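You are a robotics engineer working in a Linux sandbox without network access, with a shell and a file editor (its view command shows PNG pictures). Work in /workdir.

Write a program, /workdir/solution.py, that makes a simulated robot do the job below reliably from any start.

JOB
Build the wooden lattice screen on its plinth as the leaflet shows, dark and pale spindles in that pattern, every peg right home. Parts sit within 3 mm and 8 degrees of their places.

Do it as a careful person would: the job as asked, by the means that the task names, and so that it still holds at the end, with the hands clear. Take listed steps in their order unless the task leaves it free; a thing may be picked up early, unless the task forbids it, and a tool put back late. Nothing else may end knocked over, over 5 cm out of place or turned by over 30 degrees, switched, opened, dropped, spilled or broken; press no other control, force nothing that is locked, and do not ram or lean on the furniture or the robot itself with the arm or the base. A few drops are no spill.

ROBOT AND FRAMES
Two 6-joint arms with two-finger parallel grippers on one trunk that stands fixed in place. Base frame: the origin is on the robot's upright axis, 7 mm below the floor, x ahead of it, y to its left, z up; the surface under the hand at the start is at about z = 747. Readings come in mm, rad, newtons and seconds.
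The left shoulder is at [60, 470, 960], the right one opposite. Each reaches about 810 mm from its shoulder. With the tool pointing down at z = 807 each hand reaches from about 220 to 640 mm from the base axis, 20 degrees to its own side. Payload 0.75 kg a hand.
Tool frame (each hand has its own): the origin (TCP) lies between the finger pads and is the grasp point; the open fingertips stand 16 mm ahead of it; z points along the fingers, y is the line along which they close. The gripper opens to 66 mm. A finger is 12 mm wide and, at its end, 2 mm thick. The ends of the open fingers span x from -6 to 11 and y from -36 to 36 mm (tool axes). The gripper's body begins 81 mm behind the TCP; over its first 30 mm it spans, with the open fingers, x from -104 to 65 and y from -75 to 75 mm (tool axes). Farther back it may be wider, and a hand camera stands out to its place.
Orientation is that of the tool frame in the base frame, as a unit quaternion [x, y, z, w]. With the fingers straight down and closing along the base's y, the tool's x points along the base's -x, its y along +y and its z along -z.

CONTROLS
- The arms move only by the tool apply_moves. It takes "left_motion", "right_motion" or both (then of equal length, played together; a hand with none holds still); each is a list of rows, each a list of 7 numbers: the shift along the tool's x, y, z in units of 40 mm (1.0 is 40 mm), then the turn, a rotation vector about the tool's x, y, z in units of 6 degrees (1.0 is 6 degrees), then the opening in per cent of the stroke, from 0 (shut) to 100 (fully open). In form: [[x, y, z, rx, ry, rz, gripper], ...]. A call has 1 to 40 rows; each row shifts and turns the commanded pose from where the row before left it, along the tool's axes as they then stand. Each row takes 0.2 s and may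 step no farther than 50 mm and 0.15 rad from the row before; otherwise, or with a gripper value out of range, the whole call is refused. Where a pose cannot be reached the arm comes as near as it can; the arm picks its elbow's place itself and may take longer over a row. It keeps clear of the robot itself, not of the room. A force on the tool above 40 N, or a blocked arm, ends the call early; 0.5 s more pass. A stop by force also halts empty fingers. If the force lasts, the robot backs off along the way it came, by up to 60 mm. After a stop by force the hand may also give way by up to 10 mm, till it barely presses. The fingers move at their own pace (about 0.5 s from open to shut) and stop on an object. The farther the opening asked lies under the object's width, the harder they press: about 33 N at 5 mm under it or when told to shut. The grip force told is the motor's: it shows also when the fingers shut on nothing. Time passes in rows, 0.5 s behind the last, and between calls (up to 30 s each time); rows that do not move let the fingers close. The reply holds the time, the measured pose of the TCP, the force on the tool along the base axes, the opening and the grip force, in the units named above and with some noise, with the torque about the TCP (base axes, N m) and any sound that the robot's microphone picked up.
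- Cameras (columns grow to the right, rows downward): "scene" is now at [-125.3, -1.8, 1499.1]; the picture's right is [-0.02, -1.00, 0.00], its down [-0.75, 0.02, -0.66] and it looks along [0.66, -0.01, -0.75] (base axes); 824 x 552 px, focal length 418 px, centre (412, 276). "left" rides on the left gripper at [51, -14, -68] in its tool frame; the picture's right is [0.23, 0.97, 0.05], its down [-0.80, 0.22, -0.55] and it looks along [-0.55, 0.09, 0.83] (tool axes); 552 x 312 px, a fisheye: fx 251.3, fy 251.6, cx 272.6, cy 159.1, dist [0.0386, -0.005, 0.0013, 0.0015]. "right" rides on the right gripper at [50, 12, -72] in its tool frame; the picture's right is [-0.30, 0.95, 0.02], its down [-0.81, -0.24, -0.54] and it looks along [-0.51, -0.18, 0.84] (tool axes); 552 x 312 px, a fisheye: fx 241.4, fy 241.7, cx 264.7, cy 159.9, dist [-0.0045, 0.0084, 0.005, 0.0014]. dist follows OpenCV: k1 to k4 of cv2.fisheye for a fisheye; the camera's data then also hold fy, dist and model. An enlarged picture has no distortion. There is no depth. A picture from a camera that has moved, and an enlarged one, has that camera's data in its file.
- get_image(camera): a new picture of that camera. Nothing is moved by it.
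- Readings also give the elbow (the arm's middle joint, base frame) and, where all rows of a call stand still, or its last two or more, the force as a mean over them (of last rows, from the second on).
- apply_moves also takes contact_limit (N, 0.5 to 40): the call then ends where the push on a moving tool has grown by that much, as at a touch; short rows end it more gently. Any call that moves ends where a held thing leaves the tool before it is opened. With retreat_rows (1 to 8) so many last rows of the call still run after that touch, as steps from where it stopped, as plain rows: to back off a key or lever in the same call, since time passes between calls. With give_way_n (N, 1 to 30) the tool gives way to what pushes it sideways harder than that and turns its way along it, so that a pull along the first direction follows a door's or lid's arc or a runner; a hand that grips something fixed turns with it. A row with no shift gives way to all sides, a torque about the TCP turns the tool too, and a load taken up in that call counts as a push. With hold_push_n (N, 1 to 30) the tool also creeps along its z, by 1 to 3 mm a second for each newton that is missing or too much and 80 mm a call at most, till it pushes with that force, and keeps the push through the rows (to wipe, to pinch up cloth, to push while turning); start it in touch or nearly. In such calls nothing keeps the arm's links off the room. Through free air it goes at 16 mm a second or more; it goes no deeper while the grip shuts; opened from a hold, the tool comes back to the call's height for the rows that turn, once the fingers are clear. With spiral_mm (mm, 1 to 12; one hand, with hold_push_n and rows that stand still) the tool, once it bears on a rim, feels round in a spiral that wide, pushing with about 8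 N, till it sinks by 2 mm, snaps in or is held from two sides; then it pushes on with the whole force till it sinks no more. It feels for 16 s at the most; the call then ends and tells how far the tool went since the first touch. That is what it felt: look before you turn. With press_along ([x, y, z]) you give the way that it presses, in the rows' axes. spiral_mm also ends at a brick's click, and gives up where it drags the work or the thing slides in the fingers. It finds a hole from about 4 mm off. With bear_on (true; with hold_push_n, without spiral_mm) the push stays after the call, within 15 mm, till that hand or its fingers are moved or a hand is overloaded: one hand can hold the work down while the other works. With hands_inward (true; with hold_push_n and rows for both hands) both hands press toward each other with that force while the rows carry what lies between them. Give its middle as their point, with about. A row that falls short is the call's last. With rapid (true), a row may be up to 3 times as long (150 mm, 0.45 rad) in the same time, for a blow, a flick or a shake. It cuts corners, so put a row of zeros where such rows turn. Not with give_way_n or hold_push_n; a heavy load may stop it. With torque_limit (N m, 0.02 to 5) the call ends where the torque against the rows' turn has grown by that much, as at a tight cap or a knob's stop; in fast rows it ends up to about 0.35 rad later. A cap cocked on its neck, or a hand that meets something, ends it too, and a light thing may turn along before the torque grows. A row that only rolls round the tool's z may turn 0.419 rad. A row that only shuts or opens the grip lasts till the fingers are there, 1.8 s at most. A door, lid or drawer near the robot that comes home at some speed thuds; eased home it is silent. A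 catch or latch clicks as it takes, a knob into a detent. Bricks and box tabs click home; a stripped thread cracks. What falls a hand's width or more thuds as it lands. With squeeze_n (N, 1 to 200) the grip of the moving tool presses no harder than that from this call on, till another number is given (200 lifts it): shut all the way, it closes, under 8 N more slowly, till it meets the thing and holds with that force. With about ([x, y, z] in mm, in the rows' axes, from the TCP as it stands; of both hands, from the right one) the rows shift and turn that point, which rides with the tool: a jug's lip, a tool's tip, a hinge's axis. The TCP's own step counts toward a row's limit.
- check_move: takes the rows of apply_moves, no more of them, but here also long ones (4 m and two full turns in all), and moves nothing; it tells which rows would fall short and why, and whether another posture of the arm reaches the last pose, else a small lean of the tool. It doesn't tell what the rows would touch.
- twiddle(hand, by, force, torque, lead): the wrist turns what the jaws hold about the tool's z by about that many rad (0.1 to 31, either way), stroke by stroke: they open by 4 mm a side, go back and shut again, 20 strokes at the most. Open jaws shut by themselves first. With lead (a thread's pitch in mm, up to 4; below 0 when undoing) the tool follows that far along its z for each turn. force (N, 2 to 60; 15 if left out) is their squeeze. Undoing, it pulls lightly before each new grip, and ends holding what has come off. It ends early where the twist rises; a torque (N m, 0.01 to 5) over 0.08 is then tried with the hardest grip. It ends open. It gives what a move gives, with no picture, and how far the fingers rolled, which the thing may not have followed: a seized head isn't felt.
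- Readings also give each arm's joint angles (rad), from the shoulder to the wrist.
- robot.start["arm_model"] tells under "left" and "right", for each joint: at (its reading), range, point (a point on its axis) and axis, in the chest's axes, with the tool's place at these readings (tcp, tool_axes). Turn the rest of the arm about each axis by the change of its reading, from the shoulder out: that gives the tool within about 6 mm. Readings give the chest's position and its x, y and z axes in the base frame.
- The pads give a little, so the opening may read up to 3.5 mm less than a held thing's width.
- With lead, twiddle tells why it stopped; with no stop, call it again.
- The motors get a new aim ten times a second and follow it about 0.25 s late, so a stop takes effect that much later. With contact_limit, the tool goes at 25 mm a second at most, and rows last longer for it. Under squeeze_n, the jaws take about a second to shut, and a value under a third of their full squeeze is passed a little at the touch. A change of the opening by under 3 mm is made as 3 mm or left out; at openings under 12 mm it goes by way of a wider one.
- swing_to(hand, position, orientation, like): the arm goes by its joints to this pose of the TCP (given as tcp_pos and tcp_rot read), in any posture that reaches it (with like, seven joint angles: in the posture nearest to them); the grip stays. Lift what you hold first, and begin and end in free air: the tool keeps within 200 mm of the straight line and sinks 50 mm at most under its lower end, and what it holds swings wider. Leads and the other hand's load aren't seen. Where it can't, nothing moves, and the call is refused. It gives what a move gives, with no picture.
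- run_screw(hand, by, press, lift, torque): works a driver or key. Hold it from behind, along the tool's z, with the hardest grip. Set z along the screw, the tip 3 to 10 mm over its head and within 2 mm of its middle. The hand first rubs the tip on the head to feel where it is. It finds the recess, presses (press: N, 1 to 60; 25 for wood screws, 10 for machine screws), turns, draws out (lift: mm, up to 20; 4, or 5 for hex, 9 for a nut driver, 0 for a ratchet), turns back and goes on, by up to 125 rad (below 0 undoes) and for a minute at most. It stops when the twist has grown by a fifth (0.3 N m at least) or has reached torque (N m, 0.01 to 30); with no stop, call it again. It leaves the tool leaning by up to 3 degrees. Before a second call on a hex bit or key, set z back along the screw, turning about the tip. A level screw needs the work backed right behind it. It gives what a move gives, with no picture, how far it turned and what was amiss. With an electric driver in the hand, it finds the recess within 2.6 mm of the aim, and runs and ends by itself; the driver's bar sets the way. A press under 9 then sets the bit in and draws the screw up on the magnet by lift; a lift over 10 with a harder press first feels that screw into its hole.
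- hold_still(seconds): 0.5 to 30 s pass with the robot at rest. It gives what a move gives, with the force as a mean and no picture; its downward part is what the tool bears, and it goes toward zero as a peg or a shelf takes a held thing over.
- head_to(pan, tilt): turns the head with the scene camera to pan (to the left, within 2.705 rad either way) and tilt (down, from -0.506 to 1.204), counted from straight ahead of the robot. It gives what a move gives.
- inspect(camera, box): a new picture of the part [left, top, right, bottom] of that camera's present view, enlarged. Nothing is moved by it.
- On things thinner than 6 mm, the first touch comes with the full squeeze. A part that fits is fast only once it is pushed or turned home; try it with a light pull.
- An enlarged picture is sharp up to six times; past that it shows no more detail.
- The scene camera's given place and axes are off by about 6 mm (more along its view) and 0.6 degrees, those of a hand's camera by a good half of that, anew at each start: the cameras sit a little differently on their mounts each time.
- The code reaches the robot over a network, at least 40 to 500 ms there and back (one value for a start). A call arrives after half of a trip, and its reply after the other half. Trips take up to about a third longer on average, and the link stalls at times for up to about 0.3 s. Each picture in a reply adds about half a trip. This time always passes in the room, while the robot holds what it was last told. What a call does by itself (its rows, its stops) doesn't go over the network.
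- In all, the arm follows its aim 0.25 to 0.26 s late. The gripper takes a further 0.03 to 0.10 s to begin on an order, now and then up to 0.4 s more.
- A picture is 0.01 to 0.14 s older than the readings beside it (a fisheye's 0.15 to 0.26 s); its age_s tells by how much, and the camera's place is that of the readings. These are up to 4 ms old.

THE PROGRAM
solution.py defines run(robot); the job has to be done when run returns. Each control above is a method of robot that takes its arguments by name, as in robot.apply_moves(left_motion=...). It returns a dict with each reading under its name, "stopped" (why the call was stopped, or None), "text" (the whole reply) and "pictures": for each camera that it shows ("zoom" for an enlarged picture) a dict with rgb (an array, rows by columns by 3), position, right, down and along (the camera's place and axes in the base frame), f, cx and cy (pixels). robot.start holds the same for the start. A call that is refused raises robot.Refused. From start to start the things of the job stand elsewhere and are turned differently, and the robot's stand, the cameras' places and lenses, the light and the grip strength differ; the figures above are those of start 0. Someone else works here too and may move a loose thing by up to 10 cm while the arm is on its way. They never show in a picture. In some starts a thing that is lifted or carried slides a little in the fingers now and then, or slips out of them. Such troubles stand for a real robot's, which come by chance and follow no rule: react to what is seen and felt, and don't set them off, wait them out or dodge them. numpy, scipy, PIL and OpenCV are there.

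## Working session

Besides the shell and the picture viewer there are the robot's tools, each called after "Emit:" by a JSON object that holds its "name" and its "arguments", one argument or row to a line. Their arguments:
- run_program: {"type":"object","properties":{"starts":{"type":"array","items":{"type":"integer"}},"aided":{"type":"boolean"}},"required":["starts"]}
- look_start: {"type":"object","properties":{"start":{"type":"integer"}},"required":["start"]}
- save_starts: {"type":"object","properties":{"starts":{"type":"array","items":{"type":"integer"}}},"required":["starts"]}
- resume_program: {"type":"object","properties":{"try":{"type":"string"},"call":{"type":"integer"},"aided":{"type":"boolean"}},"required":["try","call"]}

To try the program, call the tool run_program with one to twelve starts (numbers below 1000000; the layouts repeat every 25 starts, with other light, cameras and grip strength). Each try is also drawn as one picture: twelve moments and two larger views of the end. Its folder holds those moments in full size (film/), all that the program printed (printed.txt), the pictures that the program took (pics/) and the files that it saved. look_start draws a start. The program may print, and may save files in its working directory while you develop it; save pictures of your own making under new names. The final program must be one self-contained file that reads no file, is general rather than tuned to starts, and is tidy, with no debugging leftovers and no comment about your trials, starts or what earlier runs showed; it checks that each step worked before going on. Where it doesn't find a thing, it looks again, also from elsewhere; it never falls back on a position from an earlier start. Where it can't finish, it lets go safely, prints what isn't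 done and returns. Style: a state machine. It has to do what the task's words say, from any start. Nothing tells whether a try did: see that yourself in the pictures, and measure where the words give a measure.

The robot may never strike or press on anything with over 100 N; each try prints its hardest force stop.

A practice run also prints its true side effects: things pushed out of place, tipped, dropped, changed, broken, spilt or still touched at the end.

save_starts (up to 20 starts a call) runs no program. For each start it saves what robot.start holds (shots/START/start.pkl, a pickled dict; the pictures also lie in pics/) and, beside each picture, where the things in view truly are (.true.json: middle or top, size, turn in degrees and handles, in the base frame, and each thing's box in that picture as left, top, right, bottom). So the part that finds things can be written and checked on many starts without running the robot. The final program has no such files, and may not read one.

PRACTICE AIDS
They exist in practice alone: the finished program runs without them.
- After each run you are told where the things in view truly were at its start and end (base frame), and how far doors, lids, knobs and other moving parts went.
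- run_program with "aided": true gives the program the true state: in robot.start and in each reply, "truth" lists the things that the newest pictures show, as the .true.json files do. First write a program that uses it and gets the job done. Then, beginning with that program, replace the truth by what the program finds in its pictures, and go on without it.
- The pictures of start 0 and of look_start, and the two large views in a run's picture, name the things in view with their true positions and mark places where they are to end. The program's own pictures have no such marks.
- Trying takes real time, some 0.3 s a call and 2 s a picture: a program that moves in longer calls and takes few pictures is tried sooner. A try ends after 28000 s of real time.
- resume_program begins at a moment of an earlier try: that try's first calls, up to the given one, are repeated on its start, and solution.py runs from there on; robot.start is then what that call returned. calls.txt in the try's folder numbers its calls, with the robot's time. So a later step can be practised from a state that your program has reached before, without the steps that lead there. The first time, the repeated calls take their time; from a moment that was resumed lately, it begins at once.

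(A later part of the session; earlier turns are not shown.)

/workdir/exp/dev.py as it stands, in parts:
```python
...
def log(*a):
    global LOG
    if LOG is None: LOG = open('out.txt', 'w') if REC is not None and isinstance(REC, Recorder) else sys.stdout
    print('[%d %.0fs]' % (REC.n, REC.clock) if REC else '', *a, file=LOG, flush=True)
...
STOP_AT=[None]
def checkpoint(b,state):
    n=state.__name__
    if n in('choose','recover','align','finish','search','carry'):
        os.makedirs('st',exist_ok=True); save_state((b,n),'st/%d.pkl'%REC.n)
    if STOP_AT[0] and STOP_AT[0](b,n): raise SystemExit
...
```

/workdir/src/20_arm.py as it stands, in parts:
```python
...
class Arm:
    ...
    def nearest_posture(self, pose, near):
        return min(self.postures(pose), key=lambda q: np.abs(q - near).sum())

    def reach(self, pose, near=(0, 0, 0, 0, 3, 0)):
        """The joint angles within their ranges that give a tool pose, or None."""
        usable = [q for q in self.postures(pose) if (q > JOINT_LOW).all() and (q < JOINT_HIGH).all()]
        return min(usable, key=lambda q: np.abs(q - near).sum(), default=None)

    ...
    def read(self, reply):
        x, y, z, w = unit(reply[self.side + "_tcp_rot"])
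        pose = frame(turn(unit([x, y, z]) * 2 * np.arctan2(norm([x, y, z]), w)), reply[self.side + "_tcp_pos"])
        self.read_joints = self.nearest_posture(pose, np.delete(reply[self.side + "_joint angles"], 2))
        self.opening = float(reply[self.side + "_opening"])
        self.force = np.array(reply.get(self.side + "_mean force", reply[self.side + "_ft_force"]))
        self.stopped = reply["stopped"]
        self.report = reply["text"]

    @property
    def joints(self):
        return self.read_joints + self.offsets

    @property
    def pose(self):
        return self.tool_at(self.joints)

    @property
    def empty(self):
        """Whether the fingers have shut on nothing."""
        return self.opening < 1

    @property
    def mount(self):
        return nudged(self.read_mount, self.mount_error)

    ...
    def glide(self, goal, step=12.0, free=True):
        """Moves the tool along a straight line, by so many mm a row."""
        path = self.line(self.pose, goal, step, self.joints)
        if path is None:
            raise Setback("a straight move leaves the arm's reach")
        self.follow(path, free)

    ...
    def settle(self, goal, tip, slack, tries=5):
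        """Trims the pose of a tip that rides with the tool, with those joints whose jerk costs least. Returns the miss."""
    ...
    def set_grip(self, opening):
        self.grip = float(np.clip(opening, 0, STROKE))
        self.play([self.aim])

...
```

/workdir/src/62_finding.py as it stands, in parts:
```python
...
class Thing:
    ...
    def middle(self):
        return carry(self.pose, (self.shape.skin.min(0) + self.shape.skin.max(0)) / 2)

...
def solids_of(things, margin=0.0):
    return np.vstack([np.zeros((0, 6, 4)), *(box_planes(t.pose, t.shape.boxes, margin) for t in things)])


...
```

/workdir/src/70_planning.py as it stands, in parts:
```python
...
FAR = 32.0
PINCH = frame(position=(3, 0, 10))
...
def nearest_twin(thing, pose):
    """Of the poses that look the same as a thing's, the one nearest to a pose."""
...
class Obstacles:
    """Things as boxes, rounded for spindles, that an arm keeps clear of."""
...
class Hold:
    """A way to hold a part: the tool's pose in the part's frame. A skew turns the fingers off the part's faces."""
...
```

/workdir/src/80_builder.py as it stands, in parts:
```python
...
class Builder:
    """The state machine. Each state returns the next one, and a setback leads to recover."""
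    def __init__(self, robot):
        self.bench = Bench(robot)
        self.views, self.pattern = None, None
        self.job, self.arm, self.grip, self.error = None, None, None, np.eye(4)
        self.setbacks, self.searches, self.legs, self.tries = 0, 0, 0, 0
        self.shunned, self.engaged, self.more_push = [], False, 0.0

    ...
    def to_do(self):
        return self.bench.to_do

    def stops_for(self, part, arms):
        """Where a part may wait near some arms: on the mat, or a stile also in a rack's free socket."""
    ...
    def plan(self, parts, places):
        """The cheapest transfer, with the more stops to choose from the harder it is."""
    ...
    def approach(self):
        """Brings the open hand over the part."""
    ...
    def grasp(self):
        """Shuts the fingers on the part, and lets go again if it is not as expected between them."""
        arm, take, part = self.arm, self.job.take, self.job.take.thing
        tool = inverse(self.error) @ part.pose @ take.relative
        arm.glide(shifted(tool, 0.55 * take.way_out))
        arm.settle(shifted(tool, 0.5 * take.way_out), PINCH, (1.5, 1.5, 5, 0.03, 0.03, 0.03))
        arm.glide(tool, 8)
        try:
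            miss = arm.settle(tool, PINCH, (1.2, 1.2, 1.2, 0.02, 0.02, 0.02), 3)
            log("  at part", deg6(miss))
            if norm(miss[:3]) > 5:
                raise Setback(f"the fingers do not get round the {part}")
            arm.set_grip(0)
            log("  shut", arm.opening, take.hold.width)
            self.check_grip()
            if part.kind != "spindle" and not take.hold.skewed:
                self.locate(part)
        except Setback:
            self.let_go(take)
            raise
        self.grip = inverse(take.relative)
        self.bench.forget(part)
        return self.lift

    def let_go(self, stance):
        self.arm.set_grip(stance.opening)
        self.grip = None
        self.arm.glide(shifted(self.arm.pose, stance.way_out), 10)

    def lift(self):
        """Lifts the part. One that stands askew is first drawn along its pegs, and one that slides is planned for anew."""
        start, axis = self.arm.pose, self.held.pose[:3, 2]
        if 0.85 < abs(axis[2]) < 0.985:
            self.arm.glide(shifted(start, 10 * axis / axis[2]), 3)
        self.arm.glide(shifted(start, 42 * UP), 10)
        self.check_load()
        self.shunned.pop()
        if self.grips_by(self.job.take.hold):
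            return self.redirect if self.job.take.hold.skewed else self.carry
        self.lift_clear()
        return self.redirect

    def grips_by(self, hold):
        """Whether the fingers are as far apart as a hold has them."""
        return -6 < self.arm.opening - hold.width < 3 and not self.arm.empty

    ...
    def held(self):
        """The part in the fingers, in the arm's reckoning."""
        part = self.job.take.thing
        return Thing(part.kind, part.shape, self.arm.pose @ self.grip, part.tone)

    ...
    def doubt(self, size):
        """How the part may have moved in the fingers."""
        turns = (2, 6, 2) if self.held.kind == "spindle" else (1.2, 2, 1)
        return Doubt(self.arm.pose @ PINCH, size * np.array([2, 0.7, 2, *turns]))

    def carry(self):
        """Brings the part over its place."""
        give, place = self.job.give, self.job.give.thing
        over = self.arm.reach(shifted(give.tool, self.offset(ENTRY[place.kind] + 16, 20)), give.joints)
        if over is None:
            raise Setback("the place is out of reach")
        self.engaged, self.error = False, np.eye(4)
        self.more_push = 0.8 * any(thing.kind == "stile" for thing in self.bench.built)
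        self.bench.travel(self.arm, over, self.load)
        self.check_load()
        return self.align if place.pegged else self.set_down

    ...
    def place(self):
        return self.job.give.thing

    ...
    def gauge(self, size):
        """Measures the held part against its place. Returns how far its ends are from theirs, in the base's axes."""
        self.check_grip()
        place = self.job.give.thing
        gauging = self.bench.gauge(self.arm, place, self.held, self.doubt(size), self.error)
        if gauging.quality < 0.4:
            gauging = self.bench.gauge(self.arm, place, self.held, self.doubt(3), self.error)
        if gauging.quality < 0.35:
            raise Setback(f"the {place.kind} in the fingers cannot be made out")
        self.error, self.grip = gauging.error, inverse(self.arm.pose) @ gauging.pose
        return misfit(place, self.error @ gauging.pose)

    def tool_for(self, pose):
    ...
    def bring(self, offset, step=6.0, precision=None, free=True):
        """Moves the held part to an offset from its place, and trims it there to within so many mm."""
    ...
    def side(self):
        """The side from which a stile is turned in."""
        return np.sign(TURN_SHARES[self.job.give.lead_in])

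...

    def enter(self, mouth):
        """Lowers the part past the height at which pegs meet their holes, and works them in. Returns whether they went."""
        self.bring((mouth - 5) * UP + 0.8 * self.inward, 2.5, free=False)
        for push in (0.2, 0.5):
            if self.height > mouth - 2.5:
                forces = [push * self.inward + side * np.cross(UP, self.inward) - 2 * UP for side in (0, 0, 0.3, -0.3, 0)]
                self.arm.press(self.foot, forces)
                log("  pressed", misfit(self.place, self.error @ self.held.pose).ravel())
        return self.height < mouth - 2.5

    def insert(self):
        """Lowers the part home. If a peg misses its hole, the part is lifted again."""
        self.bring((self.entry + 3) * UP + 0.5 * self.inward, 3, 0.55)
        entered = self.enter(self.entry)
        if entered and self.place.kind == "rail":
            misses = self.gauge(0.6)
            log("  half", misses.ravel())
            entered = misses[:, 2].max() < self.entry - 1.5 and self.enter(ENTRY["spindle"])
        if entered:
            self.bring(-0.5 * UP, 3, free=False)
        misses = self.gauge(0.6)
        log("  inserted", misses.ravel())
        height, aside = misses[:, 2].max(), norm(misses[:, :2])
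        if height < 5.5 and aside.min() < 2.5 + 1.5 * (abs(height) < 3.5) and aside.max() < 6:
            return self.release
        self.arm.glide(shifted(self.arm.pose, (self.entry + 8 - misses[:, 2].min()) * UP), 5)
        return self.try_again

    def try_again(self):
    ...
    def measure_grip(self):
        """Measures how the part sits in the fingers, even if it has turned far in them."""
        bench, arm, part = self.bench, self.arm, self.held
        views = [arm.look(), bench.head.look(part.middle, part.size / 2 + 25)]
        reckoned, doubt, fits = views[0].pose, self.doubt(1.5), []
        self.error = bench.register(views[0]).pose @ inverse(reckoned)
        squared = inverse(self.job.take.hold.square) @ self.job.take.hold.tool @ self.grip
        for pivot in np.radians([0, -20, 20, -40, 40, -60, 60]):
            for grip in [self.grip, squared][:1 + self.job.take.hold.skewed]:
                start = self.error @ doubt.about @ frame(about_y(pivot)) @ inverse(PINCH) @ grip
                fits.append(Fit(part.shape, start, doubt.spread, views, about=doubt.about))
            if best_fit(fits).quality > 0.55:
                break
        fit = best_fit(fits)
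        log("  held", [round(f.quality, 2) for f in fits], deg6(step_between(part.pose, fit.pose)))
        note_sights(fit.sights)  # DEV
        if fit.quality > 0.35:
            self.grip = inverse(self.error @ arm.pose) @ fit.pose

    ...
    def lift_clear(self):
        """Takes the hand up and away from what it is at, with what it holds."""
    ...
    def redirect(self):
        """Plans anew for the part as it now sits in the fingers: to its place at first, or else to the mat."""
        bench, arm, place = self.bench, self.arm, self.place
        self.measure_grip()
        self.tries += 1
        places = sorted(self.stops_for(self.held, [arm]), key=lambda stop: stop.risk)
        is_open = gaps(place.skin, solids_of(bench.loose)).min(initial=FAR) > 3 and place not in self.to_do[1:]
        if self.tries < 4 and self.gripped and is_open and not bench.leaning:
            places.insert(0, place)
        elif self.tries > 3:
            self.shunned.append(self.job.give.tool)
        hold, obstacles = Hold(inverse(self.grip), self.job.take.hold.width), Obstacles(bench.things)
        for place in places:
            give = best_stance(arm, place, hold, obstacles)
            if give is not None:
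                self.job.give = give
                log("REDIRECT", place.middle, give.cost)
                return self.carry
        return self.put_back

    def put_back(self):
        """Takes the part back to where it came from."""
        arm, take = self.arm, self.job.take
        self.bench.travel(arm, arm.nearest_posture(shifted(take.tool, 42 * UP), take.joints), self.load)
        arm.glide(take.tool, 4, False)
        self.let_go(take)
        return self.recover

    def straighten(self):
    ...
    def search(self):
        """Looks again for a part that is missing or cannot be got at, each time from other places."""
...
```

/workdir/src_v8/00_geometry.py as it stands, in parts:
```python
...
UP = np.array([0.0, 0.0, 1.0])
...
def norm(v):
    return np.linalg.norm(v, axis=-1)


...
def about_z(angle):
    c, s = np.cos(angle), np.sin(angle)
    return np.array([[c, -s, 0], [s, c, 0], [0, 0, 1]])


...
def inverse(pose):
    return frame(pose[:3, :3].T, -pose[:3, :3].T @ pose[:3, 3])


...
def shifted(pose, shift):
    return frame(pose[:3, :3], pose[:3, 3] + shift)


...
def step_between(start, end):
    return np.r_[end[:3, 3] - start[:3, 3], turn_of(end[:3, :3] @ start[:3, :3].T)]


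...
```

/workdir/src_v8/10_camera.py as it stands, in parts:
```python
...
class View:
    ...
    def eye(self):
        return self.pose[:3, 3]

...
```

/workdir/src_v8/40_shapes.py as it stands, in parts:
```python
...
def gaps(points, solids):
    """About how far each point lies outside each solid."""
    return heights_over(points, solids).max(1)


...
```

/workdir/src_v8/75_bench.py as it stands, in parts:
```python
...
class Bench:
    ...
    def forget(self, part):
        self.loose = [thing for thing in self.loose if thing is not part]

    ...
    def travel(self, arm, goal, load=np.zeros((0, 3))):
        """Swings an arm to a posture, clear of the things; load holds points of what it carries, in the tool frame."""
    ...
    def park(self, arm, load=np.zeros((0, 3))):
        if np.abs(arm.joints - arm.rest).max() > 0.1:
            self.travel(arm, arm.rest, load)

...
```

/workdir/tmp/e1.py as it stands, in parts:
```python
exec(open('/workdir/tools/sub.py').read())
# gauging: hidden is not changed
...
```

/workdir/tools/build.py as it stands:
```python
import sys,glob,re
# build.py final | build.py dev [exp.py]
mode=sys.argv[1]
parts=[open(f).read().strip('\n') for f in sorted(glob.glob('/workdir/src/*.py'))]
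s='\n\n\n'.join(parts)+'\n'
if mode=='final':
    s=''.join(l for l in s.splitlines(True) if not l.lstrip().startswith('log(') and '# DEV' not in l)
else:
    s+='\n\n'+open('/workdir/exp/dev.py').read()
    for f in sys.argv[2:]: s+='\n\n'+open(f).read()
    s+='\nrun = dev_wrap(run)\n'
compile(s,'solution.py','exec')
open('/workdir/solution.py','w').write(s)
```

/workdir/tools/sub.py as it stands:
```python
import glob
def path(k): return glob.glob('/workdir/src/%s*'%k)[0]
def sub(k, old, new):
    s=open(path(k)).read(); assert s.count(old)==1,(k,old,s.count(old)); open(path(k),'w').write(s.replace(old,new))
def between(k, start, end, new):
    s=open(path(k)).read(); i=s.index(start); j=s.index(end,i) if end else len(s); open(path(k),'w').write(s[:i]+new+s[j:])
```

```bash
cd /workdir && cat > tmp/e.py <<'E'
exec(open('/workdir/tools/sub.py').read())
between('80','''        squared = inverse(self.job.take.hold.square)''','''                start = self.error @ doubt.about''','''        taken, grips = self.job.take.hold, [self.grip]
        if taken.skewed:
            grips.append(inverse(taken.square) @ taken.tool @ self.grip)
        if not self.grips_by(self.job.give.hold):
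            grips += [inverse(arm.pose) @ shifted(part.pose, -slide * UP) for slide in (10, 20, 30, 42, 55, 70)]
        for pivot in np.radians([0, -20, 20, -40, 40, -60, 60]):
            for grip in grips:
''')
sub('80','even if it has turned far in them','even if it has turned or slid far in them')
between('80','''        places = sorted(self.stops_for(self.held, [arm]), key''','''        for place in places:
            give''','''        pose, as_taken = self.held.pose, self.grips_by(self.job.take.hold)
        places = self.stops_for(self.held, [arm])
        places.sort(key=lambda stop: stop.risk + norm(step_between(nearest_twin(stop, pose), pose) / np.repeat([500, 5], 3)))
        is_open = gaps(place.skin, solids_of(bench.loose)).min(initial=FAR) > 3 and place not in self.to_do[1:]
        if self.tries < 4 and as_taken and is_open and not bench.leaning:
            places.insert(0, place)
        elif self.tries > 3:
            self.shunned.append(self.job.give.tool)
            places.sort(key=lambda stop: stop.pegged and self.tries > 8)
        hold = Hold(inverse(self.grip), self.job.take.hold.width if as_taken else arm.opening + 1.5)
        obstacles = Obstacles(bench.things)
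''')
sub('80','''            self.lift_clear()
            bench.park(self.arm, self.load)''','''            self.lift_clear()
            if self.grip is not None:
                self.measure_grip()
            bench.park(self.arm, self.load)''')
between('80','''        arm, take = self.arm, self.job.take
        self.bench.travel(arm, arm.nearest_posture(shifted(take.tool''','''        self.let_go(take)
        return self.recover''','''        arm, take = self.arm, self.job.take
        tool = nearest_twin(take.thing, take.tool @ self.grip) @ inverse(self.grip)
        tool = take.tool if arm.reach(tool) is None else tool
        self.bench.travel(arm, arm.nearest_posture(shifted(tool, 42 * UP), take.joints), self.load)
        arm.glide(tool, 4, False)
''')
sub('80','''        self.error, self.grip = gauging.error, inverse(self.arm.pose) @ gauging.pose
''','''        self.error, self.grip = gauging.error, inverse(self.arm.pose) @ gauging.pose
        self.blind = len(gauging.sights) < 3
''')
sub('80','self.shunned, self.engaged, self.more_push = [], False, 0.0','self.shunned, self.engaged, self.blind, self.more_push = [], False, False, 0.0')
between('80','''    def enter(self, mouth):''','''        for push in (0.2, 0.5):''','''    @property
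    def grope(self):
        """Where the cameras do not show the peg over its hole, each new try aims a little to another side."""
        return about_z(2.4 * self.tries)[:, 0] * (2 + 0.15 * self.tries) * (self.blind and self.tries > 0)

    def enter(self, mouth):
        """Lowers the part past the height at which pegs meet their holes, and works them in. Returns whether they went."""
        self.bring((mouth - 5) * UP + 0.8 * self.inward + self.grope, 2.5, free=False)
''')
sub('80','self.bring((self.entry + 3) * UP + 0.5 * self.inward, 3, 0.55)','self.bring((self.entry + 3) * UP + 0.5 * self.inward + self.grope, 3, 0.55)')
sub('80','''            self.bring(-0.5 * UP, 3, free=False)
        misses = self.gauge(0.6)
        log("  inserted", misses.ravel())
        height, aside = misses[:, 2].max(), norm(misses[:, :2])
''','''            self.bring(-0.5 * UP + self.grope, 3, free=False)
        misses = self.gauge(0.6) - self.grope
        log("  inserted", misses.ravel())
        height, aside = misses[:, 2].max(), norm(misses[:, :2])
''')
E
python3 tmp/e.py; grep -n "gripped" src/*.py; cat > tmp/t.py <<'E'
import glob,re,collections
c=collections.Counter()
for p in sorted(glob.glob('/workdir/runs/03[345]_*/out.txt')):
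    job=''
    for l in open(p):
        if 'JOB' in l: job=l
        if '  gauge [' in l:
            n=l.split('shift')[0].count('(')
            k=re.search(r'(spindle|bar|stile|rail|crest)',job).group(1)+('VIA' if 'VIA' in job else '')
            c[k,n]+=1
            if n<3 and 'start70' not in p: print(p,k,l[:90])
print(sorted(c.items()))
E
python3 tmp/t.py; ls runs/035_start49/st | sort -n | awk '$1+0>=630 && $1+0<=690' | tr '\n' ' '
```

```text
/workdir/runs/034_start42/out.txt stile [887 1094s]   gauge [(70, 0.87), (77, 0.72)] shift [ 0.03 -0.03 -0.04] err [-0.02 -0.05  0
/workdir/runs/034_start42/out.txt stile [894 1100s]   gauge [(54, 0.88), (77, 0.74)] shift [-0.22  0.85  0.19] err [-0.02 -0.05  0
/workdir/runs/034_start42/out.txt stile [1006 1228s]   gauge [(76, 0.85), (78, 0.73)] shift [0.37 0.19 0.07] err [0. 0. 0. 0. 0. 0
/workdir/runs/034_start42/out.txt stile [1010 1231s]   gauge [(68, 0.89), (79, 0.72)] shift [-0.    0.05  0.02] err [0. 0. 0. 0. 0
/workdir/runs/034_start42/out.txt stile [1023 1242s]   gauge [(50, 0.87), (77, 0.71)] shift [-0.74  0.19  0.01] err [0. 0. 0. 0. 0
/workdir/runs/035_start54/out.txt stile [707 1127s]   gauge [(28, 0.73), (63, 0.78)] shift [ 0.1  -0.03 -0.04] err [-0.47 -0.34 -1
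/workdir/runs/035_start54/out.txt stile [716 1143s]   gauge [(30, 0.74), (61, 0.83)] shift [-0.05 -0.45 -0.04] err [-0.47 -0.34 -1
/workdir/runs/035_start54/out.txt stile [726 1160s]   gauge [(28, 0.7), (64, 0.77)] shift [ 0.14 -0.04 -0.08] err [-0.65 -0.79 -2.
[(('bar', 3), 2), (('bar', 4), 139), (('crest', 3), 18), (('crest', 4), 33), (('rail', 3), 9), (('rail', 4), 70), (('spindle', 3), 428), (('spindle', 4), 440), (('stile', 2), 8), (('stile', 3), 20), (('stile', 4), 242), (('stileVIA', 1), 2), (('stileVIA', 2), 28), (('stileVIA', 4), 15)]
632.pkl 646.pkl 665.pkl 667.pkl 686.pkl 688.pkl 
```

```bash
cd /workdir && cat > tmp/e.py <<'E'
exec(open('/workdir/tools/sub.py').read())
between('80','''    @property
    def grope(self):''','''    def enter(self, mouth):''','')
sub('80','self.shunned, self.engaged, self.blind, self.more_push = [], False, False, 0.0','''self.shunned, self.engaged, self.blind = [], False, False
        self.more_push, self.grope = 0.0, np.zeros(3)''')
sub('80','self.engaged, self.error = False, np.eye(4)','self.engaged, self.error, self.grope = False, np.eye(4), np.zeros(3)')
sub('80','''(self.entry + 8 - misses[:, 2].min()) * UP), 5)
''','''(self.entry + 8 - misses[:, 2].min()) * UP), 5)
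        self.grope = about_z(2.4 * self.tries)[:, 0] * (2.2 + 0.15 * self.tries) * self.blind
''')
sub('80','''        """Lowers the part home. If a peg misses its hole, the part is lifted again."""''','''        """Lowers the part home. If a peg misses its hole, the part is lifted again.

        Where the cameras do not show the peg over its hole, each new try gropes to another side.
        """''')
E
python3 tmp/e.py; cat > exp/t2.py <<'E'
# grip a stile / spindle too high, as after a slip, and let the program deal with it
def do(b,job,up):
    b.job=job; b.arm=arm=job.take.arm; b.tries=0; take=job.take; part=take.thing
    log('JOB',job.take.thing,job.take.arm.side,job.cost,job.take.hold.name,job.take.thing.middle,job.give.thing.middle)
    if b.approach().__name__!='grasp': return
    tool=shifted(inverse(b.error)@part.pose@take.relative,up*UP)
    arm.glide(shifted(tool,0.5*take.way_out)); arm.glide(tool,8); arm.settle(tool,PINCH,(1.2,1.2,1.2,.02,.02,.02),3); arm.set_grip(0)
    log('RESULT shut',arm.opening)
    b.grip=inverse(take.relative); b.bench.forget(part)
    s=b.lift
    for _ in range(40):
        if s.__name__=='choose': break
        checkpoint(b,s); log('STATE',s.__name__,arm.opening)
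        try: s=s()
        except Setback as e: log('SETBACK',s.__name__,e); s=b.recover
    log('RESULT',part,s.__name__,[(t.middle,t.pose[2,2]) for t in b.bench.loose if t.kind==part.kind][-2:])
def _exp(robot):
    b=Builder(robot); STOP_AT[0]=lambda b,n:n=='choose'
    try: b.run()
    except SystemExit: pass
    STOP_AT[0]=None
    for place in [p for p in b.bench.places if p.kind=='stile']:
        parts=sorted([t for t in b.bench.loose if t.kind=='stile'],key=lambda part: part.middle@place.pose[:3,0])
        job=b.plan(parts[:1],[place])
        if job is not None and parts[0].pose[2,2]>0.9: do(b,job,(172-job.take.hold.name[0][2])*place.shape.scale)
    place=b.bench.places[0]
    parts=[t for t in b.bench.loose if str(t)==str(place) and abs(t.pose[2,2])>0.95]
    job=parts and b.plan(parts,[place])
    if job: do(b,job,16)
def run(robot):
    if int(os.getcwd().split('start')[-1])<24: _exp(robot)
    else: Builder(robot).run()
E
python3 tools/build.py dev exp/t2.py; python3 tools/names.py; cp -r src src_v9
```

```text
undefined set()
attrs ['__dict__', '__module__', 'apply_moves', 'basename', 'default_rng', 'flush', 'format_exc', 'get_image', 'head_to', 'hold_still', 'inspect', 'solve', 'stdout', 'svd', 'swing_to']
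unused ['__getattr__', 'greenness', 'resume', '__str__', 'persistent_id', '__call__', 'persistent_load']
```

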